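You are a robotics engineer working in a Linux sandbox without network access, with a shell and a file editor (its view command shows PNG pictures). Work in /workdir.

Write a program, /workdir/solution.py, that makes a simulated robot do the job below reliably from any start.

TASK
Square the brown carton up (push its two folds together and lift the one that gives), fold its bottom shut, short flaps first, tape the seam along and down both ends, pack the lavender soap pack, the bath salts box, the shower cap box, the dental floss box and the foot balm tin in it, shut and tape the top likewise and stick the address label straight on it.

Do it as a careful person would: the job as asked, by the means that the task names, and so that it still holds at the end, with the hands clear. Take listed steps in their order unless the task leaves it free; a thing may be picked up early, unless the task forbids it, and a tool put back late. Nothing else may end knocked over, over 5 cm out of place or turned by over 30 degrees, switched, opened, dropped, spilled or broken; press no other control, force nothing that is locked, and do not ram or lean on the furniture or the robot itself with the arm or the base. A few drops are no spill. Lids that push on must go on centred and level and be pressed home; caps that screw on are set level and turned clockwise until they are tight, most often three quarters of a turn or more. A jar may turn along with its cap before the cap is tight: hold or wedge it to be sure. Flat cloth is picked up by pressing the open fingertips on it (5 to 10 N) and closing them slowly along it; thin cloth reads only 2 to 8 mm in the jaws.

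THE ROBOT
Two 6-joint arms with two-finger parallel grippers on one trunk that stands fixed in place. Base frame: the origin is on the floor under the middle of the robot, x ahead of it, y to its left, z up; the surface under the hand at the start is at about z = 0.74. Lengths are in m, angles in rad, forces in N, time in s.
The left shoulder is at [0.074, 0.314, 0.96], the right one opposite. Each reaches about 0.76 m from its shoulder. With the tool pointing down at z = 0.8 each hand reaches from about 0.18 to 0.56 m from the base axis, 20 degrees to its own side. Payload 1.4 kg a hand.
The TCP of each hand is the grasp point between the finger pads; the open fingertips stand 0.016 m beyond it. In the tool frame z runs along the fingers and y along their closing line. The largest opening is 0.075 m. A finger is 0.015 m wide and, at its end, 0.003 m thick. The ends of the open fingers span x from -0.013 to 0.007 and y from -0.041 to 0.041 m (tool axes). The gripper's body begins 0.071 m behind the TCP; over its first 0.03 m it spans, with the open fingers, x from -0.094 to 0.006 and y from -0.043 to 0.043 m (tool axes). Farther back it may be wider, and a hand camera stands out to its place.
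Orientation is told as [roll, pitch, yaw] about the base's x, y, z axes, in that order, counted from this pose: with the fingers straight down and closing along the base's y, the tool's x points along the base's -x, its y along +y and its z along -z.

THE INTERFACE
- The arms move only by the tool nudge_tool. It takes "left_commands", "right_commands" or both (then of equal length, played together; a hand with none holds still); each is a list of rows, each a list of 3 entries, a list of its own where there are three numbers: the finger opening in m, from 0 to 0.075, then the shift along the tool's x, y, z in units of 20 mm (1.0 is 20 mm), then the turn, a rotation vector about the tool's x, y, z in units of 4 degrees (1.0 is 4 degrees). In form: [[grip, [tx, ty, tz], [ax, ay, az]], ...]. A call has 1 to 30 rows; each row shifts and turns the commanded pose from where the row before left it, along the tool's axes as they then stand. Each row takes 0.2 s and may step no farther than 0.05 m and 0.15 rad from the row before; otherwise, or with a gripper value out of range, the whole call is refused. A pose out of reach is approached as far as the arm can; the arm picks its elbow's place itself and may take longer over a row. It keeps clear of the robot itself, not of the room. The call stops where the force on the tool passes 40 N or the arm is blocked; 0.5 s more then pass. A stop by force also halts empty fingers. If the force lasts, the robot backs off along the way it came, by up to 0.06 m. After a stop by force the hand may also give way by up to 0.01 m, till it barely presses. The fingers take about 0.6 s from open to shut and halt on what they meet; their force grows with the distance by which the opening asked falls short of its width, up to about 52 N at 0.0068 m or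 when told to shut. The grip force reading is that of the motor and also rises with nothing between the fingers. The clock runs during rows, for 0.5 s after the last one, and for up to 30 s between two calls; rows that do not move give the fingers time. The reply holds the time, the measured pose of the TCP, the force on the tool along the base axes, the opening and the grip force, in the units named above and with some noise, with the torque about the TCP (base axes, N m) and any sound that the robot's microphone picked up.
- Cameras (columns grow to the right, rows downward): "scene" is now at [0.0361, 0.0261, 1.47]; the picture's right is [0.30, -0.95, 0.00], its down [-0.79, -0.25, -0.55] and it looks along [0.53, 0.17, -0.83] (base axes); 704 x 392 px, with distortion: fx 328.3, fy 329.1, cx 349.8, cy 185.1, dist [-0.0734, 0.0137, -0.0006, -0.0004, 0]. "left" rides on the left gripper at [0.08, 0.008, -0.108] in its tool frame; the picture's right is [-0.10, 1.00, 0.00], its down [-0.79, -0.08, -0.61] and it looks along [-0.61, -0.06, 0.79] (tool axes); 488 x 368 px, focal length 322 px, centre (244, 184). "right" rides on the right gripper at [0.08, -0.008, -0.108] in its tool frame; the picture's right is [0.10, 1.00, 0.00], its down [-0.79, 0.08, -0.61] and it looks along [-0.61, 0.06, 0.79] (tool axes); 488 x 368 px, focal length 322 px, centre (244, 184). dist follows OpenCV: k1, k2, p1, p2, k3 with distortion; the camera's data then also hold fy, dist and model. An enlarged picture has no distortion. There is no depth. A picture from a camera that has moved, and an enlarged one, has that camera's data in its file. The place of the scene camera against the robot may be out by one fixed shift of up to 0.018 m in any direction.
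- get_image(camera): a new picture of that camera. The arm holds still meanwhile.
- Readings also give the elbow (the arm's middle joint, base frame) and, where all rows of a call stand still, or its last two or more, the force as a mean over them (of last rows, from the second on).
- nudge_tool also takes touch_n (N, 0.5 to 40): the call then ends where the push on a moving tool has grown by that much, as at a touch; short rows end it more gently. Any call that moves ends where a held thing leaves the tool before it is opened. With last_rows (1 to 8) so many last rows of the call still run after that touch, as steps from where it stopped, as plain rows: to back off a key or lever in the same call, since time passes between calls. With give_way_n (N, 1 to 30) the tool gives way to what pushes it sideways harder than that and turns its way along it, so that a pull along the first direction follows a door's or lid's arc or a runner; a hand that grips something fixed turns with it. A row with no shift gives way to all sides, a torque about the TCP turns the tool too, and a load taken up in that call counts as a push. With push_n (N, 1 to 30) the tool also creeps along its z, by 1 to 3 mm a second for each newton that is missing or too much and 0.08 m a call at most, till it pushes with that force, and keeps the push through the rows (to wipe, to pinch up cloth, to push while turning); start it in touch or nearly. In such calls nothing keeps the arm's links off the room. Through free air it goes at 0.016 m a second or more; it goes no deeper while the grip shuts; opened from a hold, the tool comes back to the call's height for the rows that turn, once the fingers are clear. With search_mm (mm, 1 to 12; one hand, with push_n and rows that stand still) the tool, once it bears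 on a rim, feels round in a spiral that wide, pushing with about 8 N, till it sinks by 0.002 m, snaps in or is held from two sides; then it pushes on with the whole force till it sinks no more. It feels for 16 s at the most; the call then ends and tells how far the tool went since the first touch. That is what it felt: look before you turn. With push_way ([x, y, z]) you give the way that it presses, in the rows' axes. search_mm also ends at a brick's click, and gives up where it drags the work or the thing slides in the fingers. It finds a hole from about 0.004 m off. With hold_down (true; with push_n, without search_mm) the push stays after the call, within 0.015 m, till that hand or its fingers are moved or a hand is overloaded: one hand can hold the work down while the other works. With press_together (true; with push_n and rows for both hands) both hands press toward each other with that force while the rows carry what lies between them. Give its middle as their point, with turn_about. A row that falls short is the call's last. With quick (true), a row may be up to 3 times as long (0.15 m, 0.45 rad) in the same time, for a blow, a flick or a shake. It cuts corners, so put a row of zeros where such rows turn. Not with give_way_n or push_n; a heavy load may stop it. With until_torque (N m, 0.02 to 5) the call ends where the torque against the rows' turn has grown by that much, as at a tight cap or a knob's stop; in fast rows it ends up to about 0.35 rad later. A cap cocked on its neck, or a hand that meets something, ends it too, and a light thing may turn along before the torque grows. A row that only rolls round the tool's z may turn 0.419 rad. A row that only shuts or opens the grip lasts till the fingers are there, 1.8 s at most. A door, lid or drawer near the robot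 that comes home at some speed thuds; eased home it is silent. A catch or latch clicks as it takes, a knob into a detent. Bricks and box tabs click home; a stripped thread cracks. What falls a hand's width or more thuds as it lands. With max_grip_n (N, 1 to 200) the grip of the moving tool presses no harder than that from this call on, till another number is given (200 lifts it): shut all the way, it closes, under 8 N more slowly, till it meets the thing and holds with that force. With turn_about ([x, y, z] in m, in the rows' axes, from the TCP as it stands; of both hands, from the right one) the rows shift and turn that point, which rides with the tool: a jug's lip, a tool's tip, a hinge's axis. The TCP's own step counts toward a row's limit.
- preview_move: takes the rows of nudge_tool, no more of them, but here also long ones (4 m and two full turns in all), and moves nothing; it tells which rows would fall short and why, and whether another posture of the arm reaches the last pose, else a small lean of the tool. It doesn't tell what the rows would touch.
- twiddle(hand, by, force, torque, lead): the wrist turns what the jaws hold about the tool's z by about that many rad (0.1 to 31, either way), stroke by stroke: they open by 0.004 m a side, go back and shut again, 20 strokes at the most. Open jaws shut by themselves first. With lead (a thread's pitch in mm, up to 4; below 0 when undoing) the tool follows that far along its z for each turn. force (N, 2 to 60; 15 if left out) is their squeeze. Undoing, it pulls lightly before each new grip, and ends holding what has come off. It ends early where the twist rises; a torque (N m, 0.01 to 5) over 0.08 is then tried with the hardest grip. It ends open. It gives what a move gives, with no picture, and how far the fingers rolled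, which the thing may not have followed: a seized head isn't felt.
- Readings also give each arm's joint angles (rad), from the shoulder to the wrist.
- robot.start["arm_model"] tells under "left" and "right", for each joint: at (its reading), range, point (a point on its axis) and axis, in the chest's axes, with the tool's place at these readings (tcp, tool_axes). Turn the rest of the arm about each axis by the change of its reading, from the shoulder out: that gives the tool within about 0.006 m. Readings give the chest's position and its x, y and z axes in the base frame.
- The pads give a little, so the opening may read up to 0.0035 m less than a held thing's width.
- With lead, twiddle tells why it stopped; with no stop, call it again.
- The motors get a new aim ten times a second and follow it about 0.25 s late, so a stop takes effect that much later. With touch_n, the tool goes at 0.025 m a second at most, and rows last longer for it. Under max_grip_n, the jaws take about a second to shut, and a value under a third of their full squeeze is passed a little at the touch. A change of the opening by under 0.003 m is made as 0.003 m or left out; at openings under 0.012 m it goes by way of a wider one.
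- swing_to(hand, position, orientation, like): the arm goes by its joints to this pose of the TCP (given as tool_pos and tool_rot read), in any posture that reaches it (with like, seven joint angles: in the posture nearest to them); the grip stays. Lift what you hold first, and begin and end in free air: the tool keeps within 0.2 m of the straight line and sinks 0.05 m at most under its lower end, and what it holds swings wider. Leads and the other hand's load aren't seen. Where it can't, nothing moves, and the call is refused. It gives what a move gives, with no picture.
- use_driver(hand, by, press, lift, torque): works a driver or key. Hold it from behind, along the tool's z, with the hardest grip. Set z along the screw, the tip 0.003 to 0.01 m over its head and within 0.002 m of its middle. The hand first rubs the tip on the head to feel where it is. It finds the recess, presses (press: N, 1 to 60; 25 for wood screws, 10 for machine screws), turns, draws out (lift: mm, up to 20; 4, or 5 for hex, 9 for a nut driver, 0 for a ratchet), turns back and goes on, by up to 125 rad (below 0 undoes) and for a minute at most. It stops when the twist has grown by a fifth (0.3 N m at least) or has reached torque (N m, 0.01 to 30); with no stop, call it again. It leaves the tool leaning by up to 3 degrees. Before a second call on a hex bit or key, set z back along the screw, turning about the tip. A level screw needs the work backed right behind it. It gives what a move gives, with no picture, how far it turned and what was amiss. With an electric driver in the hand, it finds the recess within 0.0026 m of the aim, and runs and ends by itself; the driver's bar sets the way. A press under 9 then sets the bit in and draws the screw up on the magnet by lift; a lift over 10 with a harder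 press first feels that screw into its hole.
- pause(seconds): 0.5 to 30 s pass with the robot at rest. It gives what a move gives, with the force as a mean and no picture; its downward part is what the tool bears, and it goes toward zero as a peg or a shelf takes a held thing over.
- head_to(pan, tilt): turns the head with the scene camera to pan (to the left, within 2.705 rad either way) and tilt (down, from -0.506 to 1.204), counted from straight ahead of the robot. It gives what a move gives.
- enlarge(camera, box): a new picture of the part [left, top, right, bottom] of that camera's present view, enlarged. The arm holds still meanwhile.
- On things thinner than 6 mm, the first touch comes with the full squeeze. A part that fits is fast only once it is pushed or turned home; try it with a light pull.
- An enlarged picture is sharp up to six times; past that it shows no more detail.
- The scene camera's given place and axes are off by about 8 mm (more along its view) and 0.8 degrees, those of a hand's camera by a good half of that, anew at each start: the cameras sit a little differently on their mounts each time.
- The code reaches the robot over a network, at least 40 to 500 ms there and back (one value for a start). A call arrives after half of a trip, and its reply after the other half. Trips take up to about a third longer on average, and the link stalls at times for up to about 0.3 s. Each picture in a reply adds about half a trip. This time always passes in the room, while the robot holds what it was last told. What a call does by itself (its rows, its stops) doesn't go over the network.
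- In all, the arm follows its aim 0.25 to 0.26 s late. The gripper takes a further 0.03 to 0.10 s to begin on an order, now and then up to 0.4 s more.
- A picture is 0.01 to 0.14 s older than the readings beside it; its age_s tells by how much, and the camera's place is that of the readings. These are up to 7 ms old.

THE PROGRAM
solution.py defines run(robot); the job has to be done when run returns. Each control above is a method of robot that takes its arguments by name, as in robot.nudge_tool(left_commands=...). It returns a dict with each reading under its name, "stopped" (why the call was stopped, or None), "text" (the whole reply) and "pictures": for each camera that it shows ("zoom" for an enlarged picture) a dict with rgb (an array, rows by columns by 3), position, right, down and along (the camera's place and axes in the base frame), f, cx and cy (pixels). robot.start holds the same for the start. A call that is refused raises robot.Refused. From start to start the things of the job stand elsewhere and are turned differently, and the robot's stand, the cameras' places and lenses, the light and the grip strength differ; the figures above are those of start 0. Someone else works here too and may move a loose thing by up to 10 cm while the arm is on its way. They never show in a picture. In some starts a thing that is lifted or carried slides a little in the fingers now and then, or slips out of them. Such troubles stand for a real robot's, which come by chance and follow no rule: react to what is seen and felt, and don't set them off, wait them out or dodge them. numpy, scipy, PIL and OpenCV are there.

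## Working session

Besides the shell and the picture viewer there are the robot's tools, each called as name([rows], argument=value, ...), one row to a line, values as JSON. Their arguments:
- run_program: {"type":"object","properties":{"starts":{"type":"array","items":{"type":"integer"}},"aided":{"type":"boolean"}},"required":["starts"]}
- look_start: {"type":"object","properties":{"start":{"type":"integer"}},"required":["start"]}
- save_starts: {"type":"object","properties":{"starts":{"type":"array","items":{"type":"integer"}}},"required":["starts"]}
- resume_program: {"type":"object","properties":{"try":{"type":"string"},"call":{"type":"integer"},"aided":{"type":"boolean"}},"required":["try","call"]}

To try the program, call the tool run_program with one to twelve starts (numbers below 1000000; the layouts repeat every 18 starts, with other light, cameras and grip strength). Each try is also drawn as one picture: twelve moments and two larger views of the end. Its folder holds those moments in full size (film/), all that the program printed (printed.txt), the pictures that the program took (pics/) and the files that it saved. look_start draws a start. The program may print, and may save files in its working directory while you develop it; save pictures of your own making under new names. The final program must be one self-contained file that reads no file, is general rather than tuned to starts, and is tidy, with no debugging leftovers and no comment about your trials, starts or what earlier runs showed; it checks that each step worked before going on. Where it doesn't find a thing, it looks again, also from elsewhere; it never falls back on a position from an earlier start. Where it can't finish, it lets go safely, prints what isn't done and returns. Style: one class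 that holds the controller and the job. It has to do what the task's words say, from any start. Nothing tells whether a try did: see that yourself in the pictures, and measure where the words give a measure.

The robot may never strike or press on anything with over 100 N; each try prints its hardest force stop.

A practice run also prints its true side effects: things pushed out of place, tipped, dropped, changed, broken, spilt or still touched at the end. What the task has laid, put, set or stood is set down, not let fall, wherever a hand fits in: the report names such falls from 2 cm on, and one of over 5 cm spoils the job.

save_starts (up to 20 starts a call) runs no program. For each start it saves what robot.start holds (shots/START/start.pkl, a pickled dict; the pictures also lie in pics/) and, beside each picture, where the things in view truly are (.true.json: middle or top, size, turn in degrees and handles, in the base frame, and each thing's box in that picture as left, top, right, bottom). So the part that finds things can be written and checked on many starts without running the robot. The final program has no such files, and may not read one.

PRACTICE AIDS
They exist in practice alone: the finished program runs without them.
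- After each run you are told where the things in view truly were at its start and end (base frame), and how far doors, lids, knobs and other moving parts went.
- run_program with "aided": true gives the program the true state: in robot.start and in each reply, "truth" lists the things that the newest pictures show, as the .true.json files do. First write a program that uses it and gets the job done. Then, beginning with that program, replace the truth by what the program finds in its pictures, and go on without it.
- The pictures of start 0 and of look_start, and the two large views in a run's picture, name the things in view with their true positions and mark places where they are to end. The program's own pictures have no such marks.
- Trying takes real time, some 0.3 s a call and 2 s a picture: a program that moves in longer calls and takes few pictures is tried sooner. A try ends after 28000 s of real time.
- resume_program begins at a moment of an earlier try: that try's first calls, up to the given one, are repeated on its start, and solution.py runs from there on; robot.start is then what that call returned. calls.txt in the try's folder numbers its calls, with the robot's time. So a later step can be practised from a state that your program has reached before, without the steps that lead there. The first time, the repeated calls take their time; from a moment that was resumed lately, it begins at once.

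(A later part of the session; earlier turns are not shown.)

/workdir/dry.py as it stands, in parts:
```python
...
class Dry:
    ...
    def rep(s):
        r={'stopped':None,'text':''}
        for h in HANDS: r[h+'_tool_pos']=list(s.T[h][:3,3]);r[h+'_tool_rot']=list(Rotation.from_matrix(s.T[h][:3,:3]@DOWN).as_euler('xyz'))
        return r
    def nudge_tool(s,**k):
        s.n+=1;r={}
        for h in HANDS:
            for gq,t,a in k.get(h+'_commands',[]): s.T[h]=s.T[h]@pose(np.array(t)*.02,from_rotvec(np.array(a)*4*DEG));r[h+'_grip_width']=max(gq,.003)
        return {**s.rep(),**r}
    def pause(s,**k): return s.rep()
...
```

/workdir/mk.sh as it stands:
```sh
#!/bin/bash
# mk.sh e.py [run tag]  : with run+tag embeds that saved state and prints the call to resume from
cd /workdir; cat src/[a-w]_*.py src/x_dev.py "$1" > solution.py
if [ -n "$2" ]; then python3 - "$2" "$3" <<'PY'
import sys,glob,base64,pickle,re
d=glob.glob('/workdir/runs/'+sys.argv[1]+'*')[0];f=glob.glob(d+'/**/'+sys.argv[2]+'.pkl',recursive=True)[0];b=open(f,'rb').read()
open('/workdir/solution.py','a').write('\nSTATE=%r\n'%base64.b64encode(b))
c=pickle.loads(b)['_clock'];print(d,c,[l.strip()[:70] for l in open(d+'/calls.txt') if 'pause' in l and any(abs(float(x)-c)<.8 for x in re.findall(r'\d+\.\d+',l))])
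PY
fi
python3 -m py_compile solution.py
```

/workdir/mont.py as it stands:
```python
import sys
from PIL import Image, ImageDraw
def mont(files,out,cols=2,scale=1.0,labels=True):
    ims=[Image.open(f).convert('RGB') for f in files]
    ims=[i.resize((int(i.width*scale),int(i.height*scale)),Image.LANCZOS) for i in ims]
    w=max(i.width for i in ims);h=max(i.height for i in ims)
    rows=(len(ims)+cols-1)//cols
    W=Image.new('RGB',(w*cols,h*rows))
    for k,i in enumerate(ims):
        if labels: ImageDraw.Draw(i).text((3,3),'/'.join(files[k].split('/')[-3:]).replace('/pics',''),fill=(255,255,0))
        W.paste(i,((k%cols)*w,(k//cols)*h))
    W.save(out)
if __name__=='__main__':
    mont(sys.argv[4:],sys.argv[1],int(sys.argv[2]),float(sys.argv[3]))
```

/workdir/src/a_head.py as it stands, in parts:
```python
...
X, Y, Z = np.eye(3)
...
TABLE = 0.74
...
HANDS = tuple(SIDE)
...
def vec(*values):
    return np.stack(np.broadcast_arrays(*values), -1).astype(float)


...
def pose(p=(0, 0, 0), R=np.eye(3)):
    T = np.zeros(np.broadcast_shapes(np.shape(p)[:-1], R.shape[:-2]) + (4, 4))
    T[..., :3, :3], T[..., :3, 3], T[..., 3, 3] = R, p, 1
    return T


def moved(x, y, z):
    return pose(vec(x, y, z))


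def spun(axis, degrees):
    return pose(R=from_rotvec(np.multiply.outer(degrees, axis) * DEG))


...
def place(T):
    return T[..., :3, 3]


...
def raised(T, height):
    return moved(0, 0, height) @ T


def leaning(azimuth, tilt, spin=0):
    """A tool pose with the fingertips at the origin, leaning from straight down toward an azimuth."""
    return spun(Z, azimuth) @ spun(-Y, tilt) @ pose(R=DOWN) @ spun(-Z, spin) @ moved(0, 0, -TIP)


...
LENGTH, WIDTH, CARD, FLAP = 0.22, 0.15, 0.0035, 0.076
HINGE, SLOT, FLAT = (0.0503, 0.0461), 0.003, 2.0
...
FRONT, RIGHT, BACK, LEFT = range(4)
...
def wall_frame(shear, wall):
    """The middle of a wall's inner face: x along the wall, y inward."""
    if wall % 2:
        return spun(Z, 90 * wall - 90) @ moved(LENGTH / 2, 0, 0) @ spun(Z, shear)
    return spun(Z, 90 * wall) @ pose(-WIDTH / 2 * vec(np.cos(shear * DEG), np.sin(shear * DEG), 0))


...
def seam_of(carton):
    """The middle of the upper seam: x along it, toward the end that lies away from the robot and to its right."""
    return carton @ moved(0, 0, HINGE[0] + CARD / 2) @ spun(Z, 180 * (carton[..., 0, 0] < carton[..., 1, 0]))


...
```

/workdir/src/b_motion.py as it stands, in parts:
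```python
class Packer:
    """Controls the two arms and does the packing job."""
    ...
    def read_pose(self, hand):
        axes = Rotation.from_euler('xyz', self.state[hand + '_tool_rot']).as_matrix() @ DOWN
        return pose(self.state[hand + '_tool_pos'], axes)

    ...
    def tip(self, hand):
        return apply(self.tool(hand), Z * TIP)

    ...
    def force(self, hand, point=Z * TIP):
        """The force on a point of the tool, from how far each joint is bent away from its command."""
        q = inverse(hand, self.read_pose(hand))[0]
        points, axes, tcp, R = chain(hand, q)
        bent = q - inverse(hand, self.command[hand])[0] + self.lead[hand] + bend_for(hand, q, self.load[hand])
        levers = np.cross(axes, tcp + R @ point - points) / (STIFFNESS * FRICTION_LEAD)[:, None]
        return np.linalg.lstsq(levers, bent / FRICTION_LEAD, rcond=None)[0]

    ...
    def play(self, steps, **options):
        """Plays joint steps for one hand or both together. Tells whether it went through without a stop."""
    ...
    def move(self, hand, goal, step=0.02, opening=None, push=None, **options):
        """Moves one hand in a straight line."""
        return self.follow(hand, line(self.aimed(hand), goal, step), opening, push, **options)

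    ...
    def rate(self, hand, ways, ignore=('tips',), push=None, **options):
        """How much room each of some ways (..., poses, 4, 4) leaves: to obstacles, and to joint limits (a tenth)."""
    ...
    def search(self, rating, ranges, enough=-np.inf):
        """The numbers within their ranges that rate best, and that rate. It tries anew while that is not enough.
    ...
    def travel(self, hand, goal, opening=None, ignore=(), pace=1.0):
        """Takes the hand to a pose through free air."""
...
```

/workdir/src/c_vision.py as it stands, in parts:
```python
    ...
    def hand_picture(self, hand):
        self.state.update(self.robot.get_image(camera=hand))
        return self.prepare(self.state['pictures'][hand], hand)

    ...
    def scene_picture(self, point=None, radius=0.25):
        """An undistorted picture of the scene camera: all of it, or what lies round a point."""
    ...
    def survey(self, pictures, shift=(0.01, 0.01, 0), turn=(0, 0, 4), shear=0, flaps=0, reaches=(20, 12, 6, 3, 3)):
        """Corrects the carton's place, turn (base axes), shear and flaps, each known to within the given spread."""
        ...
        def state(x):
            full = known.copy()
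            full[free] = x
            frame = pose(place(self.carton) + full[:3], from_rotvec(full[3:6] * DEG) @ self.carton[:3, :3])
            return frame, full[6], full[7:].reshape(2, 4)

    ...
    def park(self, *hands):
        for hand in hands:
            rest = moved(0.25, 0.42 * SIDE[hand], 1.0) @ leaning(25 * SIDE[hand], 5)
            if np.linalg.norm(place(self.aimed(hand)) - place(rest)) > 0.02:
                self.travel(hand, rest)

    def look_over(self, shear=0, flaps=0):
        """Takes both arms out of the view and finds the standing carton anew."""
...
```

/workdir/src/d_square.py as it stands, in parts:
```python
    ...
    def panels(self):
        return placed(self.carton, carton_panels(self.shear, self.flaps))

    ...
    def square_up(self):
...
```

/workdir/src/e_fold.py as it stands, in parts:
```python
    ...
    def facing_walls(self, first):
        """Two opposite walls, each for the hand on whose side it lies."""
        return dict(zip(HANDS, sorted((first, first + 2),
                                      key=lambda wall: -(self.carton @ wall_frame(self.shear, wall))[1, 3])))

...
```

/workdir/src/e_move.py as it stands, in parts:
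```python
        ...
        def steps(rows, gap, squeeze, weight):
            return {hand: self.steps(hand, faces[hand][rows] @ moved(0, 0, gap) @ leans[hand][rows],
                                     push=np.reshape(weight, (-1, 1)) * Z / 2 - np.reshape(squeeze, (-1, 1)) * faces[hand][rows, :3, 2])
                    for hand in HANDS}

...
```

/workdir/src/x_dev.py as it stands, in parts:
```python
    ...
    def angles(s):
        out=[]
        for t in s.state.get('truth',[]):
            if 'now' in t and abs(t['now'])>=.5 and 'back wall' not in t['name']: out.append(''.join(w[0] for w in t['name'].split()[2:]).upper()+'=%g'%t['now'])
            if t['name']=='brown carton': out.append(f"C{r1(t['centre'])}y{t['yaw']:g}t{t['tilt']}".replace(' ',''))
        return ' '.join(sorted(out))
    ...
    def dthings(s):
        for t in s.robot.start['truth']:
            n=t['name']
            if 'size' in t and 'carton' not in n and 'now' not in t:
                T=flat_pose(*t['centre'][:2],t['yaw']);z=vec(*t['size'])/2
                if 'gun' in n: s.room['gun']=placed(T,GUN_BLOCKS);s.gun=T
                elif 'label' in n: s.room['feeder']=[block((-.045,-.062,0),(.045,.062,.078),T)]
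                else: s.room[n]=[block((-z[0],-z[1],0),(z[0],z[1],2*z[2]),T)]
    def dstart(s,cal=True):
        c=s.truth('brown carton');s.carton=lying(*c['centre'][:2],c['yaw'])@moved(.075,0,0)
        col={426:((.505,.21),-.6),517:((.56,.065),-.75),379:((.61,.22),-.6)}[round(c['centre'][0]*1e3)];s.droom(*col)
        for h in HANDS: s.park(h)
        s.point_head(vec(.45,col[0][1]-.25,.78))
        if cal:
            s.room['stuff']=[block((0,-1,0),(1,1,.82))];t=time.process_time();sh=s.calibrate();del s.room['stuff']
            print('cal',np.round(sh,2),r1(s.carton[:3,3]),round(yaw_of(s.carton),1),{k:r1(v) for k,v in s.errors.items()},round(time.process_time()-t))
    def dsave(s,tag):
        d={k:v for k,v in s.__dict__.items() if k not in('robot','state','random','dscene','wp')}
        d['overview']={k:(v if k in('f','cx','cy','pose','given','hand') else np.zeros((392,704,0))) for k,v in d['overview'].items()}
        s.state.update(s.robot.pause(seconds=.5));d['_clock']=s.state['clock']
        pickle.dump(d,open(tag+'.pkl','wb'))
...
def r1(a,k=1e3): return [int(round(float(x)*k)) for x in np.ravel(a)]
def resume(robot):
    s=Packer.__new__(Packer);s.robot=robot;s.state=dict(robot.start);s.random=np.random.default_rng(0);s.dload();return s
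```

View /workdir/v/a.png

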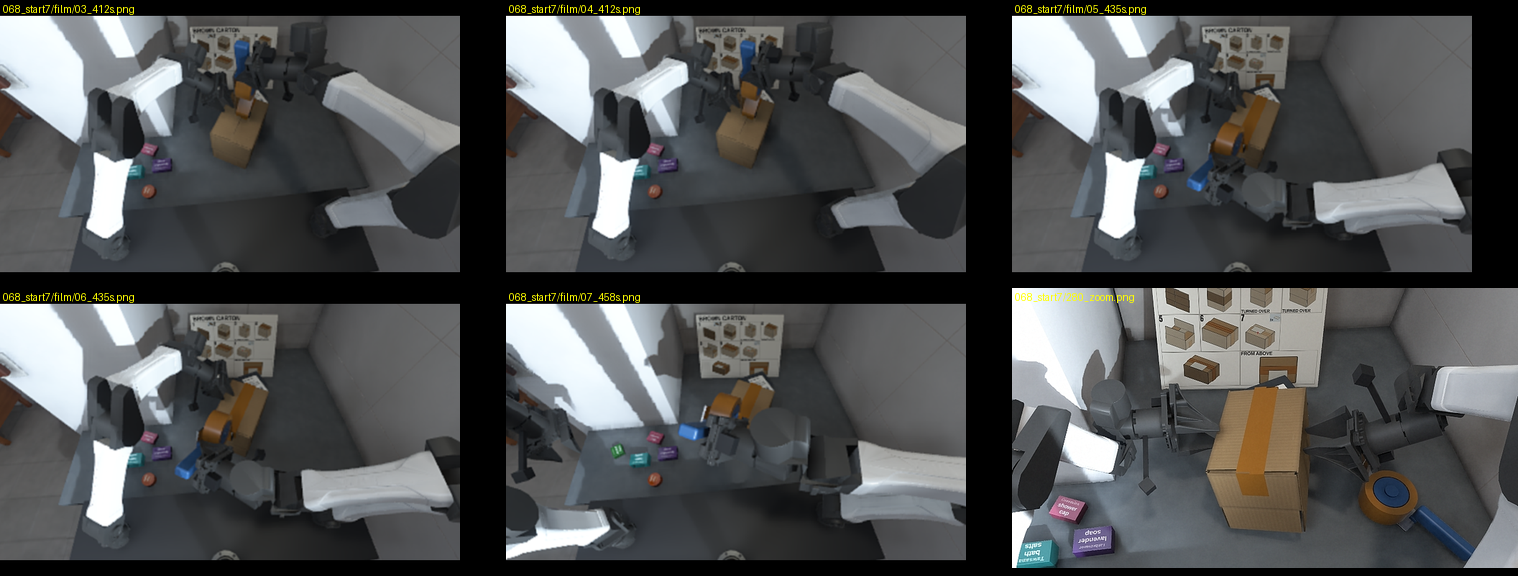

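```bash
cd /workdir
cat > e.py <<'EOF'
def run(robot):
    s=resume(robot);walls=s.facing_walls(FRONT)
    leans={'left':leaning(-142,56),'right':leaning(-144,50)}
    faces={h:s.carton@wall_frame(s.shear,walls[h])@moved(0,-CARD,0)@spun(X,90) for h in HANDS}
    for h in HANDS:s.travel(h,faces[h]@moved(0,0,.03)@leans[h],.05)
    def go(gap,sq,z):
        gap,sq,z=vec(gap,sq,z).T
        s.play({h:s.steps(h,raised(faces[h],z)@moved(0,0,gap)@leans[h],push=-sq[:,None]*faces[h][:3,2]) for h in HANDS})
    go(vec(.02,.012,.006,.002,0),0,0)
    for F in(7,14):
        go(0,np.linspace(2,F,4),0);s.rep(F,.2)
        for z in(0,.008,.016):
            go(0,F,z+vec(.002,.004,.006,.008));s.rep(round(z*1e3+8),.2)
        robot.pause(seconds=3);s.rep('wait',.2)
        go(0,F,np.linspace(.02,0,5));go(0,np.linspace(F,0,4),0)
    s.hand_picture('left');s.hand_picture('right')
EOF
./mk.sh e.py 067 free && python3 dry.py 7
python3 - <<'EOF'
p='/workdir/src/x_dev.py';s=open(p).read()
s=s.replace("if 'now' in t and abs(t['now'])>=.5 and 'back wall' not in t['name']","if 'now' in t and abs(t['now'])>=3 and abs(t['now']-90)>=3 and 'back wall' not in t['name']")
open(p,'w').write(s)
EOF
./mk.sh e.py 067 free
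```

```text
/workdir/runs/067_start7 477.8 ['227 477.8 s pause']
dry ok 15 calls

/workdir/runs/067_start7 477.8 ['227 477.8 s pause']
```

resume_program(try="067_start7", call=227, aided=true)

```text
start 7: the program ran to its end; ended at 516 s after 29 calls; force stops 0; side effects: pc carton is still touched; pc carton back is still touched; picture: runs/069_start7/film.png
truly, at the start (base frame, m): brown carton middle [0.426, 0.039, 0.742], turned -92.0 degrees; lavender soap pack middle [0.353, 0.226, 0.754], turned 92.0 degrees; brown carton inside top [0.381, 0.041, 0.818], turned -92.0 degrees; bath salts box middle [0.33, 0.336, 0.759], turned 92.0 degrees; shower cap box middle [0.433, 0.288, 0.751], turned -112.0 degrees; dental floss box middle [0.385, 0.445, 0.75], turned 28.0 degrees; foot balm tin middle [0.248, 0.269, 0.752], turned 164.0 degrees; address label middle [0.635, -0.202, 0.815], turned -69.0 degrees; blue tape gun middle [0.433, -0.408, 0.769], turned -7.0 degrees; brown carton left bottom flap middle [0.342, 0.078, 0.748], turned to 0.0 degrees (shut 90.0, open 0.0); brown carton right bottom flap middle [0.333, -0.142, 0.744], turned to -0.0 degrees (shut 90.0, open 0.0); brown carton left wall middle [0.427, 0.074, 0.748], turned to 2.0 degrees (shut 90.0, open 0.0); brown carton front bottom flap middle [0.337, 0.043, 0.742], turned to 0.0 degrees (shut 90.0, open 0.0); brown carton right wall middle [0.418, -0.146, 0.744], turned to 2.0 degrees (shut 90.0, open 0.0); brown carton back bottom flap middle [0.331, -0.107, 0.751], turned to 0.0 degrees (shut 90.0, open 0.0); brown carton back wall middle [0.419, -0.111, 0.751], turned to 178.0 degrees (shut 90.0, open 0.0)
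truly, at the end (base frame, m): brown carton middle [0.483, -0.032, 0.866], turned 153.0 degrees; lavender soap pack middle [0.353, 0.226, 0.754], turned 92.0 degrees; brown carton inside top [0.447, -0.101, 0.911], turned 153.0 degrees; bath salts box middle [0.33, 0.336, 0.759], turned 92.0 degrees; shower cap box middle [0.433, 0.288, 0.751], turned -112.0 degrees; dental floss box middle [0.385, 0.445, 0.75], turned 28.0 degrees; foot balm tin middle [0.248, 0.269, 0.752], turned 164.0 degrees; address label middle [0.635, -0.202, 0.815], turned -69.0 degrees; brown carton back wall middle [0.408, -0.167, 0.867], turned to 92.1 degrees (shut 90.0, open 0.0); brown carton front bottom flap middle [0.465, -0.066, 0.917], turned to 90.2 degrees (shut 90.0, open 0.0); brown carton back bottom flap middle [0.425, -0.133, 0.917], turned to 90.2 degrees (shut 90.0, open 0.0); brown carton back top flap middle [0.408, -0.166, 0.778], turned to 1.0 degrees (shut 90.0, open 0.0); brown carton front top flap middle [0.483, -0.032, 0.778], turned to -0.0 degrees (shut 90.0, open 0.0); brown carton left bottom flap middle [0.511, -0.132, 0.913], turned to 89.9 degrees (shut 90.0, open 0.0); brown carton right bottom flap middle [0.379, -0.067, 0.913], turned to 89.9 degrees (shut 90.0, open 0.0); brown carton left wall middle [0.544, -0.151, 0.866], turned to 87.9 degrees (shut 90.0, open 0.0)
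truly, parts that move: brown carton left bottom flap turns from 90 (shut) to 0 (open) degrees: 0 at the start, 0 to 90 on the way, 89.9 at the end; brown carton right bottom flap turns from 90 (shut) to 0 (open) degrees: -0 at the start, -0 to 90 on the way, 89.9 at the end; brown carton left wall turns from 90 (shut) to 0 (open) degrees: 2 at the start, 2 to 87.9 on the way, 87.9 at the end; brown carton front bottom flap turns from 90 (shut) to 0 (open) degrees: 0 at the start, 0 to 90.3 on the way, 90.2 at the end; brown carton right wall turns from 90 (shut) to 0 (open) degrees: 2 at the start, 2 to 87.9 on the way, 87.9 at the end; brown carton back bottom flap turns from 90 (shut) to 0 (open) degrees: 0 at the start, 0 to 90.2 on the way, 90.2 at the end; brown carton back wall turns from 90 (shut) to 0 (open) degrees: 178 at the start, 92.1 to 178 on the way, 92.1 at the end; brown carton back top flap turns from 90 (shut) to 0 (open) degrees: 1.5 at the start, 1 to 1.5 on the way, 1 at the end
7 l[-3,-84,-5]F[0,-8,0]w49.9 r[2,80,-1]F[0,8,0]w49.9 C[482,-33,866]y153t90 
8 l[-4,-85,2]F[0,-8,0]w49.9 r[1,79,5]F[0,8,0]w49.9 C[483,-33,866]y153t90 
16 l[-5,-84,12]F[0,-8,0]w49.9 r[2,79,13]F[0,8,0]w49.9 C[482,-33,866]y153t90 
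24 l[-4,-84,19]F[-1,-8,0]w49.9 r[2,80,21]F[0,8,0]w49.9 C[482,-33,866]y153t90 
wait l[-4,-84,19]F[-1,-8,0]w49.9 r[2,80,21]F[0,8,0]w49.9 C[482,-33,866]y153t90 
14 l[-4,-81,-2]F[-1,-14,0]w49.9 r[4,78,-4]F[0,13,-1]w49.9 C[482,-33,866]y153t90 
8 l[-4,-82,3]F[-1,-14,-1]w49.9 r[4,78,6]F[0,14,1]w49.9 C[482,-33,866]y153t90 
16 l[-4,-82,10]F[-1,-14,0]w49.9 r[3,78,15]F[0,14,0]w49.9 C[483,-33,866]y153t90 
24 l[-4,-82,19]F[-1,-14,0]w49.9 r[3,78,22]F[0,14,0]w49.9 C[483,-33,866]y153t90 
wait l[-4,-82,19]F[-1,-14,0]w49.9 r[3,78,22]F[0,14,0]w49.9 C[483,-33,866]y153t90
```

```bash
cd /workdir
awk '/^def run\(robot\)/,/^STATE/' runs/061_start7/solution.py | cut -c1-220 | grep -v ^STATE; cut -c1-150 runs/061_start7/printed.txt | head -24; python3 mont.py v/a.png 2 1.0 $(ls runs/069_start7/pics/*zoom.png | sed -n '9p') $(ls runs/069_start7/pics/*left.png | tail -1) $(ls runs/069_start7/pics/*right.png | tail -1)
```

```text
def run(robot):
    s=resume(robot);s.edge=.18;s.dthings()
    z=TABLE+.007
    P=moved(.42,.10,z)@leaning(-25,10)
    s.travel('left',raised(P,.03),.05);s.move('left',P,.008);s.move('left',P,push=-24*Z)
    for tag,L,op in(('closed0',leaning(30,0),0),('closed40',leaning(30,40),0),('open0',leaning(30,0),.05),('closedside',spun(X,30)@leaning(0,0),0),('pad',spun(X,30)@leaning(0,0)@moved(0,.02,0),.04),('edge60',leaning(30,6
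        A=moved(.385,-.16,z+.002)@L
        s.travel('right',raised(A,.025),op);s.move('right',A,.008);s.move('right',A,push=-10*Z)
        out=[]
        for d in(.03,.06,0):
            B=moved(d,0,0)@A
            s.move('right',B,.006,push=-10*Z)
            out+=[r1(s.tip('right')-apply(B,Z*TIP))[:2],r1(s.force('right'),1)]
        s.move('right',A);s.move('right',raised(A,.03))
        print(tag,*out,s.angles())

closed0 [-29, 1] [-3, 1, 11] [-58, 0] [-5, 1, 10] [1, 2] [0, 0, 11] C[426,39,742]y-92t0 LW=2 RW=2
closed40 [-20, -1] [-11, -5, 27] [-36, 2] [-14, -6, 31] [11, 1] [3, 1, 7] C[412,46,742]y-82t0 LW=2 RW=2
open0 [-29, 0] [-3, 1, 11] [-57, 0] [-5, 1, 11] [1, 2] [0, 0, 11] BBF=0.5 C[413,46,742]y-82t0 LW=2 RW=2
closedside [-30, -2] [-3, -1, 12] [-58, -2] [-6, 0, 11] [0, -2] [0, -1, 11] BBF=0.5 C[413,46,742]y-82t0 LW=2 RW=2
pad [-28, -1] [-3, 0, 10] [-56, -1] [-6, 0, 11] [0, 0] [0, -1, 11] BBF=0.5 C[413,46,742]y-81t0 LW=2 RW=2
edge60 [-24, 0] [0, 0, 0] [-49, -2] [0, 0, 0] [6, -2] [0, 0, 0] C[413,46,742]y-81t0 LW=2 RW=2
```

View /workdir/v/a.png

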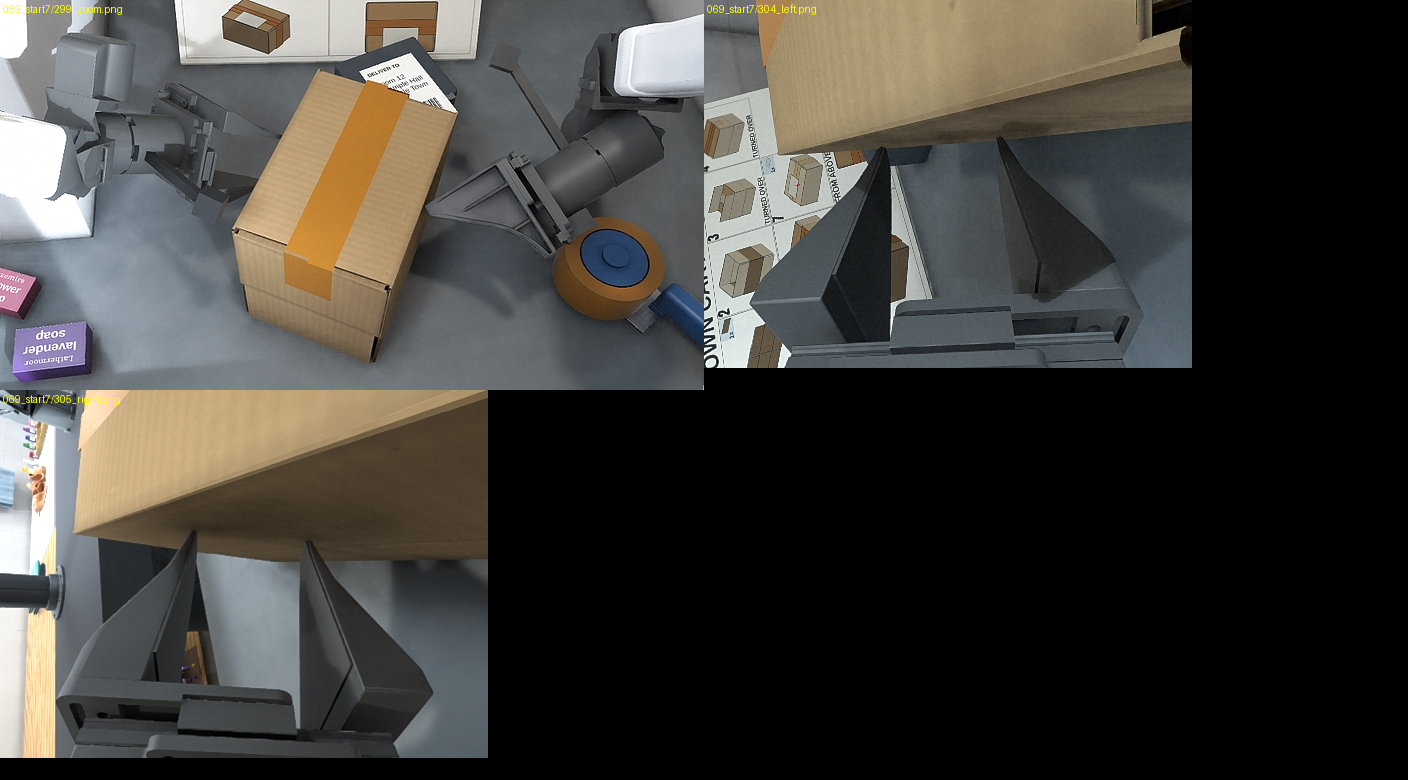

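```bash
cd /workdir && cat > e.py <<'EOF'
def run(robot):
    s=resume(robot);walls=s.facing_walls(FRONT)
    faces={h:s.carton@wall_frame(s.shear,walls[h])@moved(0,-CARD,0)@spun(X,90) for h in HANDS}
    L={'left':leaning(-142,56)}
    s.travel('left',faces['left']@moved(0,0,.03)@L['left'],.05)
    def go(gap,sq,z):
        gap,sq,z=vec(gap,sq,z).T
        s.play({h:s.steps(h,raised(faces[h],z)@moved(0,0,gap)@L[h],push=-sq[:,None]*faces[h][:3,2]) for h in HANDS})
    for tilt,side,op in((0,0,.05),(25,0,.05),(40,0,.05),(52,0,.05),(-25,0,.05),(0,45,0),(0,65,0),(45,0,0)):
        f=lambda w:spun(Z,w)@spun(X,side)@leaning(0,tilt)
        (w,),r=s.search(lambda w:s.rate('right',raised(faces['right'],vec(0,-.015,0))@moved(0,0,vec(0,0,.03))@f(w),more=s.panels(),opening=op),[(-180,180)])
        if r<.002: print('!no',tilt,side,r);continue
        L['right']=f(w)
        s.travel('right',faces['right']@moved(0,0,.03)@L['right'],op)
        go(vec(.02,.012,.006,.002,0),0,0);go(0,np.linspace(2,8,4),0)
        a={h:s.tip(h) for h in HANDS}
        go(0,8,vec(-.005,-.01,-.015))
        print('!t',tilt,side,op,round(w),[(r1(s.tip(h)-a[h])[2],r1(s.force(h),10)[2]) for h in HANDS])
        go(0,8,vec(-.01,-.005,0));go(0,np.linspace(8,0,4),0);go(vec(.01,.02,.03),0,0)
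EOF
./mk.sh e.py 067 free && python3 dry.py 7
```

```text
/workdir/runs/067_start7 477.8 ['227 477.8 s pause']
dry ok 36 calls
!no 0 0 -0.029267299828178172
!t 25 0 0.05 -46 [(-26, -6), (-15, 1)]
!t 40 0 0.05 -150 [(-26, -6), (-22, -8)]
!t 52 0 0.05 -142 [(-26, -6), (-17, -8)]
!t -25 0 0.05 60 [(-26, -6), (-17, -12)]
!no 0 45 -0.04090883231840774
!no 0 65 -0.030040610183243645
!t 45 0 0 -148 [(-26, -6), (-23, -8)]
```

resume_program(try="067_start7", call=227, aided=true)

```text
start 7: the program ran to its end; ended at 548 s after 36 calls; force stops 0; side effects: none; picture: runs/070_start7/film.png
truly, at the start (base frame, m): brown carton middle [0.426, 0.039, 0.742], turned -92.0 degrees; lavender soap pack middle [0.353, 0.226, 0.754], turned 92.0 degrees; brown carton inside top [0.381, 0.041, 0.818], turned -92.0 degrees; bath salts box middle [0.33, 0.336, 0.759], turned 92.0 degrees; shower cap box middle [0.433, 0.288, 0.751], turned -112.0 degrees; dental floss box middle [0.385, 0.445, 0.75], turned 28.0 degrees; foot balm tin middle [0.248, 0.269, 0.752], turned 164.0 degrees; address label middle [0.635, -0.202, 0.815], turned -69.0 degrees; blue tape gun middle [0.433, -0.408, 0.769], turned -7.0 degrees; brown carton left bottom flap middle [0.342, 0.078, 0.748], turned to 0.0 degrees (shut 90.0, open 0.0); brown carton right bottom flap middle [0.333, -0.142, 0.744], turned to -0.0 degrees (shut 90.0, open 0.0); brown carton left wall middle [0.427, 0.074, 0.748], turned to 2.0 degrees (shut 90.0, open 0.0); brown carton front bottom flap middle [0.337, 0.043, 0.742], turned to 0.0 degrees (shut 90.0, open 0.0); brown carton right wall middle [0.418, -0.146, 0.744], turned to 2.0 degrees (shut 90.0, open 0.0); brown carton back bottom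 flap middle [0.331, -0.107, 0.751], turned to 0.0 degrees (shut 90.0, open 0.0); brown carton back wall middle [0.419, -0.111, 0.751], turned to 178.0 degrees (shut 90.0, open 0.0)
truly, at the end (base frame, m): lavender soap pack middle [0.353, 0.226, 0.754], turned 92.0 degrees; brown carton inside top [0.448, -0.101, 0.911], turned 153.0 degrees; bath salts box middle [0.33, 0.336, 0.759], turned 92.0 degrees; shower cap box middle [0.433, 0.288, 0.751], turned -112.0 degrees; dental floss box middle [0.385, 0.445, 0.75], turned 28.0 degrees; foot balm tin middle [0.248, 0.269, 0.752], turned 164.0 degrees; address label middle [0.635, -0.202, 0.815], turned -69.0 degrees; brown carton back wall middle [0.409, -0.168, 0.866], turned to 92.1 degrees (shut 90.0, open 0.0); brown carton front bottom flap middle [0.465, -0.067, 0.917], turned to 90.2 degrees (shut 90.0, open 0.0); brown carton back bottom flap middle [0.426, -0.133, 0.917], turned to 90.2 degrees (shut 90.0, open 0.0); brown carton back top flap middle [0.409, -0.167, 0.778], turned to 0.9 degrees (shut 90.0, open 0.0); brown carton right bottom flap middle [0.379, -0.068, 0.913], turned to 89.9 degrees (shut 90.0, open 0.0); brown carton right wall middle [0.346, -0.05, 0.866], turned to 87.9 degrees (shut 90.0, open 0.0); brown carton right top flap middle [0.346, -0.05, 0.782], turned to 0.9 degrees (shut 90.0, open 0.0); blue tape gun middle [0.363, -0.421, 0.769], turned 32.0 degrees; label feeder middle [0.659, -0.193, 0.777], turned -69.0 degrees
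truly, parts that move: brown carton left bottom flap turns from 90 (shut) to 0 (open) degrees: 0 at the start, 0 to 0 on the way, 0 at the end; brown carton right bottom flap turns from 90 (shut) to 0 (open) degrees: -0 at the start, -0 to 90 on the way, 89.9 at the end; brown carton left wall turns from 90 (shut) to 0 (open) degrees: 2 at the start, 2 to 2 on the way, 2 at the end; brown carton front bottom flap turns from 90 (shut) to 0 (open) degrees: 0 at the start, 0 to 90.3 on the way, 90.2 at the end; brown carton right wall turns from 90 (shut) to 0 (open) degrees: 2 at the start, 2 to 87.9 on the way, 87.9 at the end; brown carton back bottom flap turns from 90 (shut) to 0 (open) degrees: 0 at the start, 0 to 90.2 on the way, 90.2 at the end; brown carton back wall turns from 90 (shut) to 0 (open) degrees: 178 at the start, 92.1 to 178 on the way, 92.1 at the end; brown carton back top flap turns from 90 (shut) to 0 (open) degrees: 1.5 at the start, 0.9 to 1.5 on the way, 0.9 at the end
!no 0 0 -0.029267299828178172
!t 25 0 0.05 -46 [(-14, 0), (-15, 2)]
!t 40 0 0.05 -150 [(-13, 1), (-14, -3)]
!t 52 0 0.05 -142 [(-13, 3), (-14, 3)]
!t -25 0 0.05 60 [(-14, 2), (-14, -1)]
!no 0 45 -0.04090883231840774
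!no 0 65 -0.030040610183243645
!t 45 0 0 -148 [(-14, 3), (-13, -8)]
```

```bash
cd /workdir
cat > e.py <<'EOF'
def run(robot):
    s=resume(robot);walls=s.facing_walls(FRONT);S=seam_of(s.carton)
    faces={h:s.carton@wall_frame(s.shear,walls[h])@moved(0,-CARD,0)@spun(X,90) for h in HANDS}
    P=S@moved(-.05,.045,.001)@leaning(-30,15)
    s.travel('left',raised(P,.03),.03);s.move('left',P,.008);s.move('left',P,push=-16*Z)
    def test(tag,F,L,d,op,N=6):
        s.travel('right',F@moved(0,0,.03)@L,op);s.move('right',F@L,.008);s.move('right',F@L,push=-N*F[:3,2]);a=s.tip('right')
        s.move('right',pose(d)@F@L,.005,push=-N*F[:3,2]);s.scene_picture(place(S),.2)
        print('!',tag,r1(d),r1(s.tip('right')-a),r1(s.force('right'),10),s.angles())
        s.move('right',F@L,.005,push=-N*F[:3,2]);s.move('right',F@L);s.move('right',F@moved(0,0,.03)@L)
    test('top',S@moved(.03,-.06,.001),leaning(90,25),.02*S[:3,0],0)
    test('wall down',faces['right'],leaning(-150,40),-.015*Z,.05,3)
    test('wall along',faces['right'],leaning(-150,40),.02*S[:3,0],.05,3)
    test('table',moved(.33,-.27,TABLE+.001),leaning(0,5),.02*Y,0)
    s.move('left',P);s.move('left',raised(P,.04))
    L={'left':leaning(-142,56),'right':leaning(-150,40)}
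    for h in HANDS:s.travel(h,faces[h]@moved(0,0,.03)@L[h],.05)
    s.play({h:s.steps(h,faces[h]@moved(0,0,vec(.02,.01,.004,0))@L[h]) for h in HANDS})
    rows={h+'_commands':[[.05,[0,0,0],[0,0,0]]]*12+[[.05,(Z@s.read_pose(h)[:3,:3]*.15).tolist(),[0,0,0]]]*8 for h in HANDS}
    try:
        s.state.update(robot.nudge_tool(**rows,push_n=10,press_together=True));print(s.state['text'][:200])
    except Exception as e:print(e)
    s.rep('pt',.2)
EOF
./mk.sh e.py 067 free && python3 dry.py 7
```

```text
/workdir/runs/067_start7 477.8 ['227 477.8 s pause']
gap [6, 279, 161] test 1504
!cmdgap [-8, 279, 161] test 1504
!cmdgap [-18, 279, 161] test 1504
! wall down [0, 0, -15] [-2, 0, -22] [12, 16, -8] C[426,39,742]y-92t0
! wall along [18, -9, 0] [13, -12, -8] [-9, -14, 6] C[426,39,742]y-92t0
! table [0, 20, 0] [3, 20, 3] [-3, -2, -1] C[426,39,742]y-92t0

 "/workdir/solution.py", line 1509, in run
    s.move('left',P);s.move('left',raised(P,.04))
                     ~~~~~~^^^^^^^^^^^^^^^^^^^^^^ "/workdir/solution.py", line 561, in move
    return self.follow(hand, line(self.aimed(hand), goal, step), opening, push, **options)
           ~~~~~~~~~~~^^^^^^^^^^^^^^^^^^^^^^^^^^^^^^^^^^^^^^^^^^^^^^^^^^^^^^^^^^^^^^^^^^^^ "/workdir/solution.py", line 554, in follow
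    return self.play({hand: self.steps(hand, poses, opening, push)}, **options)
                            ~~~~~~~~~~^^^^^^^^^^^^^^^^^^^^^^^^^^^^ "/workdir/solution.py", line 549, in steps
    raise Trouble(f'the {hand} hand cannot reach that far')
<run_path>.Trouble: the left hand cannot reach that far
```

resume_program(try="067_start7", call=227, aided=true)

```text
start 7: the program crashed; ended at 532 s after 37 calls; force stops 0; side effects: pc carton front bottom is still touched; picture: runs/071_start7/film.png
truly, at the start (base frame, m): brown carton middle [0.426, 0.039, 0.742], turned -92.0 degrees; lavender soap pack middle [0.353, 0.226, 0.754], turned 92.0 degrees; brown carton inside top [0.381, 0.041, 0.818], turned -92.0 degrees; bath salts box middle [0.33, 0.336, 0.759], turned 92.0 degrees; shower cap box middle [0.433, 0.288, 0.751], turned -112.0 degrees; dental floss box middle [0.385, 0.445, 0.75], turned 28.0 degrees; foot balm tin middle [0.248, 0.269, 0.752], turned 164.0 degrees; address label middle [0.635, -0.202, 0.815], turned -69.0 degrees; blue tape gun middle [0.433, -0.408, 0.769], turned -7.0 degrees; brown carton left bottom flap middle [0.342, 0.078, 0.748], turned to 0.0 degrees (shut 90.0, open 0.0); brown carton right bottom flap middle [0.333, -0.142, 0.744], turned to -0.0 degrees (shut 90.0, open 0.0); brown carton left wall middle [0.427, 0.074, 0.748], turned to 2.0 degrees (shut 90.0, open 0.0); brown carton front bottom flap middle [0.337, 0.043, 0.742], turned to 0.0 degrees (shut 90.0, open 0.0); brown carton right wall middle [0.418, -0.146, 0.744], turned to 2.0 degrees (shut 90.0, open 0.0); brown carton back bottom flap middle [0.331, -0.107, 0.751], turned to 0.0 degrees (shut 90.0, open 0.0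); brown carton back wall middle [0.419, -0.111, 0.751], turned to 178.0 degrees (shut 90.0, open 0.0)
truly, at the end (base frame, m): brown carton middle [0.481, -0.036, 0.866], turned 153.0 degrees; lavender soap pack middle [0.353, 0.226, 0.754], turned 92.0 degrees; brown carton inside top [0.446, -0.104, 0.911], turned 153.0 degrees; bath salts box middle [0.33, 0.336, 0.759], turned 92.0 degrees; shower cap box middle [0.433, 0.288, 0.751], turned -112.0 degrees; dental floss box middle [0.385, 0.445, 0.75], turned 28.0 degrees; foot balm tin middle [0.248, 0.269, 0.752], turned 164.0 degrees; address label middle [0.635, -0.202, 0.815], turned -69.0 degrees; brown carton right bottom flap middle [0.378, -0.07, 0.913], turned to 90.0 degrees (shut 90.0, open 0.0); brown carton front bottom flap middle [0.464, -0.07, 0.917], turned to 90.3 degrees (shut 90.0, open 0.0); brown carton right wall middle [0.344, -0.051, 0.866], turned to 87.9 degrees (shut 90.0, open 0.0); brown carton back bottom flap middle [0.424, -0.136, 0.917], turned to 90.1 degrees (shut 90.0, open 0.0); blue tape gun middle [0.363, -0.421, 0.769], turned 32.0 degrees; brown carton left bottom flap middle [0.51, -0.136, 0.913], turned to 90.0 degrees (shut 90.0, open 0.0); brown carton back top flap middle [0.406, -0.169, 0.778], turned to 1.4 degrees (shut 90.0, open 0.0); brown carton back wall middle [0.406, -0.17, 0.866], turned to 92.1 degrees (shut 90.0, open 0.0)
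truly, parts that move: brown carton left bottom flap turns from 90 (shut) to 0 (open) degrees: 0 at the start, 0 to 90 on the way, 90 at the end; brown carton right bottom flap turns from 90 (shut) to 0 (open) degrees: -0 at the start, -0 to 90 on the way, 90 at the end; brown carton left wall turns from 90 (shut) to 0 (open) degrees: 2 at the start, 2 to 87.9 on the way, 87.9 at the end; brown carton front bottom flap turns from 90 (shut) to 0 (open) degrees: 0 at the start, 0 to 90.3 on the way, 90.3 at the end; brown carton right wall turns from 90 (shut) to 0 (open) degrees: 2 at the start, 2 to 87.9 on the way, 87.9 at the end; brown carton back bottom flap turns from 90 (shut) to 0 (open) degrees: 0 at the start, 0 to 90.2 on the way, 90.1 at the end; brown carton back wall turns from 90 (shut) to 0 (open) degrees: 178 at the start, 92.1 to 178 on the way, 92.1 at the end; brown carton back top flap turns from 90 (shut) to 0 (open) degrees: 1.5 at the start, 1.4 to 1.5 on the way, 1.4 at the end
!cmdgap [284, 11, 150] travel 700
!cmdgap [-20, 279, 161] travel 700
!cmdgap [-4, 279, 161] test 1501
!cmdgap [10, 279, 161] test 1501
! top [18, -9, 0] [12, -14, -2] [-20, -29, 67] C[481,-36,866]y153t90
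!cmdgap [6, 279, 161] test 1504
!cmdgap [-8, 279, 161] test 1504
!cmdgap [-18, 279, 161] test 1504
! wall down [0, 0, -15] [3, 0, -12] [40, -169, -22] C[481,-36,866]y153t90
! wall along [18, -9, 0] [17, -10, 3] [30, -167, -16] C[481,-36,866]y153t90
! table [0, 20, 0] [3, 20, 1] [-15, -7, 37] C[481,-36,866]y153t90
Traceback (most recent call last):
  File "solution.py", line 1509, in run
    s.move('left',P);s.move('left',raised(P,.04))
                     ~~~~~~^^^^^^^^^^^^^^^^^^^^^^
  File "solution.py", line 561, in move
    return self.follow(hand, line(self.aimed(hand), goal, step), opening, push, **options)
           ~~~~~~~~~~~^^^^^^^^^^^^^^^^^^^^^^^^^^^^^^^^^^^^^^^^^^^^^^^^^^^^^^^^^^^^^^^^^^^^
  File "solution.py", line 554, in follow
    return self.play({hand: self.steps(hand, poses, opening, push)}, **options)
                            ~~~~~~~~~~^^^^^^^^^^^^^^^^^^^^^^^^^^^^
  File "solution.py", line 549, in steps
    raise Trouble(f'the {hand} hand cannot reach that far')
<run_path>.Trouble: the left hand cannot reach that far
```

```bash
cd /workdir && cat > e.py <<'EOF'
def run(robot):
    s=resume(robot);walls=s.facing_walls(FRONT);S=seam_of(s.carton)
    faces={h:s.carton@wall_frame(s.shear,walls[h])@moved(0,-CARD,0)@spun(X,90) for h in HANDS}
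    for tag,L,op in(('t5',leaning(0,5),0),('t35',leaning(0,35),.05)):
        F=moved(.33,-.27,TABLE+.001);N=8;d=.015*Y
        s.travel('right',F@moved(0,0,.03)@L,op);s.move('right',F@L,.008);s.move('right',F@L,push=-N*Z);a=s.tip('right')
        s.move('right',pose(d)@F@L,.005,push=-N*Z)
        print('!',tag,r1(s.tip('right')-a),r1(s.force('right'),10))
        s.move('right',F@L,.005,push=-N*Z);s.move('right',F@L);s.move('right',F@moved(0,0,.03)@L)
    L={'left':leaning(-142,56),'right':leaning(-150,40)}
    def go(gap,sq,z):
        gap,sq,z=vec(gap,sq,z).T
        s.play({h:s.steps(h,raised(faces[h],z)@moved(0,0,gap)@L[h],push=-sq[:,None]*faces[h][:3,2]) for h in HANDS})
    for h in HANDS:s.travel(h,faces[h]@moved(0,0,.03)@L[h],.05)
    go(vec(.02,.012,.006,.002,0),0,0);go(0,np.linspace(2,8,4),0)
    a={h:s.tip(h) for h in HANDS}
    go(0,8,vec(-.005,-.01,-.015))
    print('!t',[(r1(s.tip(h)-a[h])[2],r1(s.force(h),10)) for h in HANDS])
    go(0,8,np.linspace(-.01,.02,7));s.rep('up',.2);go(0,8,np.linspace(.015,0,4));go(0,np.linspace(8,0,4),0)
    rows={h+'_commands':[[.05,[0,0,0],[0,0,0]]]*14+[[.05,(Z@s.read_pose(h)[:3,:3]*.15).tolist(),[0,0,0]]]*8 for h in HANDS}
    try:
        s.state.update(robot.nudge_tool(**rows,push_n=10,press_together=True));print(s.state['text'][:100])
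    except Exception as e:print(e)
    s.rep('pt',.2)
EOF
./mk.sh e.py 063 long && python3 dry.py 7
```

```text
/workdir/runs/063_start7 327.2 ['130 327.2 s pause']
dry ok 24 calls
! t5 [3, 15, 3] [-3, -2, 0]
! t35 [4, 14, 1] [14, -3, -48]
!t [(-27, [5, -17, -6]), (-22, [13, 17, -8])]
```

resume_program(try="063_start7", call=130, aided=true)

```text
start 7: the program ran to its end; ended at 371 s after 26 calls; force stops 0; side effects: pc carton is still touched; pc carton back is still touched; picture: runs/072_start7/film.png
truly, at the start (base frame, m): brown carton middle [0.426, 0.039, 0.742], turned -92.0 degrees; lavender soap pack middle [0.353, 0.226, 0.754], turned 92.0 degrees; brown carton inside top [0.381, 0.041, 0.818], turned -92.0 degrees; bath salts box middle [0.33, 0.336, 0.759], turned 92.0 degrees; shower cap box middle [0.433, 0.288, 0.751], turned -112.0 degrees; dental floss box middle [0.385, 0.445, 0.75], turned 28.0 degrees; foot balm tin middle [0.248, 0.269, 0.752], turned 164.0 degrees; address label middle [0.635, -0.202, 0.815], turned -69.0 degrees; blue tape gun middle [0.433, -0.408, 0.769], turned -7.0 degrees; brown carton left bottom flap middle [0.342, 0.078, 0.748], turned to 0.0 degrees (shut 90.0, open 0.0); brown carton right bottom flap middle [0.333, -0.142, 0.744], turned to -0.0 degrees (shut 90.0, open 0.0); brown carton left wall middle [0.427, 0.074, 0.748], turned to 2.0 degrees (shut 90.0, open 0.0); brown carton front bottom flap middle [0.337, 0.043, 0.742], turned to 0.0 degrees (shut 90.0, open 0.0); brown carton right wall middle [0.418, -0.146, 0.744], turned to 2.0 degrees (shut 90.0, open 0.0); brown carton back bottom flap middle [0.331, -0.107, 0.751], turned to 0.0 degrees (shut 90.0, open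 0.0); brown carton back wall middle [0.419, -0.111, 0.751], turned to 178.0 degrees (shut 90.0, open 0.0)
truly, at the end (base frame, m): brown carton middle [0.487, -0.022, 0.866], turned 154.0 degrees; lavender soap pack middle [0.353, 0.226, 0.754], turned 92.0 degrees; brown carton inside top [0.453, -0.091, 0.911], turned 154.0 degrees; bath salts box middle [0.33, 0.336, 0.759], turned 92.0 degrees; shower cap box middle [0.433, 0.288, 0.751], turned -112.0 degrees; dental floss box middle [0.385, 0.445, 0.75], turned 28.0 degrees; foot balm tin middle [0.248, 0.269, 0.752], turned 164.0 degrees; address label middle [0.635, -0.202, 0.815], turned -69.0 degrees; brown carton back wall middle [0.414, -0.158, 0.867], turned to 92.6 degrees (shut 90.0, open 0.0); brown carton back bottom flap middle [0.425, -0.134, 0.945], turned to 43.2 degrees (shut 90.0, open 0.0); brown carton front bottom flap middle [0.476, -0.045, 0.946], turned to 41.1 degrees (shut 90.0, open 0.0); brown carton front top flap middle [0.486, -0.023, 0.778], turned to 0.6 degrees (shut 90.0, open 0.0); brown carton left bottom flap middle [0.517, -0.121, 0.914], turned to 88.9 degrees (shut 90.0, open 0.0); brown carton back top flap middle [0.414, -0.158, 0.778], turned to 0.2 degrees (shut 90.0, open 0.0); brown carton right bottom flap middle [0.383, -0.059, 0.914], turned to 89.5 degrees (shut 90.0, open 0.0); brown carton left wall middle [0.551, -0.139, 0.867], turned to 87.4 degrees (shut 90.0, open 0.0)
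truly, parts that move: brown carton left bottom flap turns from 90 (shut) to 0 (open) degrees: 0 at the start, 0 to 88.9 on the way, 88.9 at the end; brown carton right bottom flap turns from 90 (shut) to 0 (open) degrees: -0 at the start, -0 to 89.5 on the way, 89.5 at the end; brown carton left wall turns from 90 (shut) to 0 (open) degrees: 2 at the start, 2 to 87.4 on the way, 87.4 at the end; brown carton front bottom flap turns from 90 (shut) to 0 (open) degrees: 0 at the start, 0 to 41.1 on the way, 41.1 at the end; brown carton right wall turns from 90 (shut) to 0 (open) degrees: 2 at the start, 2 to 88.7 on the way, 87.4 at the end; brown carton back bottom flap turns from 90 (shut) to 0 (open) degrees: 0 at the start, 0 to 43.2 on the way, 43.2 at the end; brown carton back wall turns from 90 (shut) to 0 (open) degrees: 178 at the start, 91.3 to 178 on the way, 92.6 at the end; brown carton back top flap turns from 90 (shut) to 0 (open) degrees: 1.4 at the start, 0.2 to 1.4 on the way, 0.2 at the end
! t5 [0, 2, 0] [-2, -22, 67]
! t35 [0, 2, 1] [-48, -20, 160]
!t [(-13, [48, 82, 1]), (-14, [-45, -84, 18])]
up l[-5,-87,12]F[0,-9,0]w49.7 r[-8,75,43]F[0,10,3]w50.4 BBF=43.2 C[483,-29,867]y155t90 FBF=41.1 
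clock: 371.0
left_tool_pos: [0.4918, -0.0171, 0.8768]
left_tool_rot: [-0.993, 0.32, 0.686]
left_forc
pt l[-13,-96,-8]F[-5,-1,-2]w49.7 r[-7,68,21]F[-2,-6,-2]w50.4 BBF=43.2 C[487,-22,866]y154t90 FBF=41.1
```

```bash
cd /workdir
cat > e.py <<'EOF'
def run(robot):
    s=Packer(robot);s.edge=.18;s.weight=1.;s.shear=FLAT;s.flaps=np.zeros((2,4));s.dthings();s.dstart();s.dsave('cal')
    def flat(tag,x,y,L,N):
        F=moved(x,y,TABLE+.011);d=.012*Y
        s.travel('right',F@moved(0,0,.03)@L,.04);s.move('right',F@L,.008);s.move('right',F@L,push=-N*Z);a=s.tip('right')
        s.move('right',pose(d)@F@L,.005,push=-N*Z);s.scene_picture(place(s.carton))
        print('!',tag,r1(s.tip('right')-a),r1(s.force('right'),10),s.angles())
        s.move('right',F@L,.005,push=-N*Z);s.move('right',F@L);s.move('right',F@moved(0,0,.03)@L)
    flat('wall',.42,-.15,leaning(0,25),4)
    s.park('right');s.survey([s.scene_picture(place(s.carton))])
    s.bench=(.44,-.09,-24);s.square_up();s.look_over(5,(6,0,8,0));s.dsave('stand')
    walls=s.facing_walls(FRONT)
    faces={h:s.carton@wall_frame(s.shear,walls[h])@moved(0,-CARD,0)@spun(X,90) for h in HANDS}
    L={'left':leaning(-160,50),'right':leaning(-150,40)}
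    def go(gap,sq,z):
        gap,sq,z=vec(gap,sq,z).T
        s.play({h:s.steps(h,raised(faces[h],z)@moved(0,0,gap)@L[h],push=-sq[:,None]*faces[h][:3,2]) for h in HANDS})
    for h in HANDS:s.travel(h,faces[h]@moved(0,0,.03)@L[h],.05)
    go(vec(.02,.012,.006,.002,0),0,0);go(0,np.linspace(1,4,4),0)
    go(0,4,np.linspace(.004,.02,5));s.rep('up',.2);go(0,4,np.linspace(.015,0,4));go(0,np.linspace(4,0,4),0)
EOF
./mk.sh e.py && sed -i 's/^d=Dry()/Packer.calibrate=lambda s:[1]\nd=Dry()/' dry.py && python3 dry.py 7
```

```text
dry ok 40 calls
! wall [3, 13, 3] [-1, -2, -2] C[426,39,742]y-92t0
!pinch [-8] [0, 30, 54, 112]
!plan [-73, 75, 400, -18] [1, 1] [4, 36, 25, -145, 55, 51, -55, -29, 16] [24]
!grip right [-75, 1, 28] [-1, 4]
```

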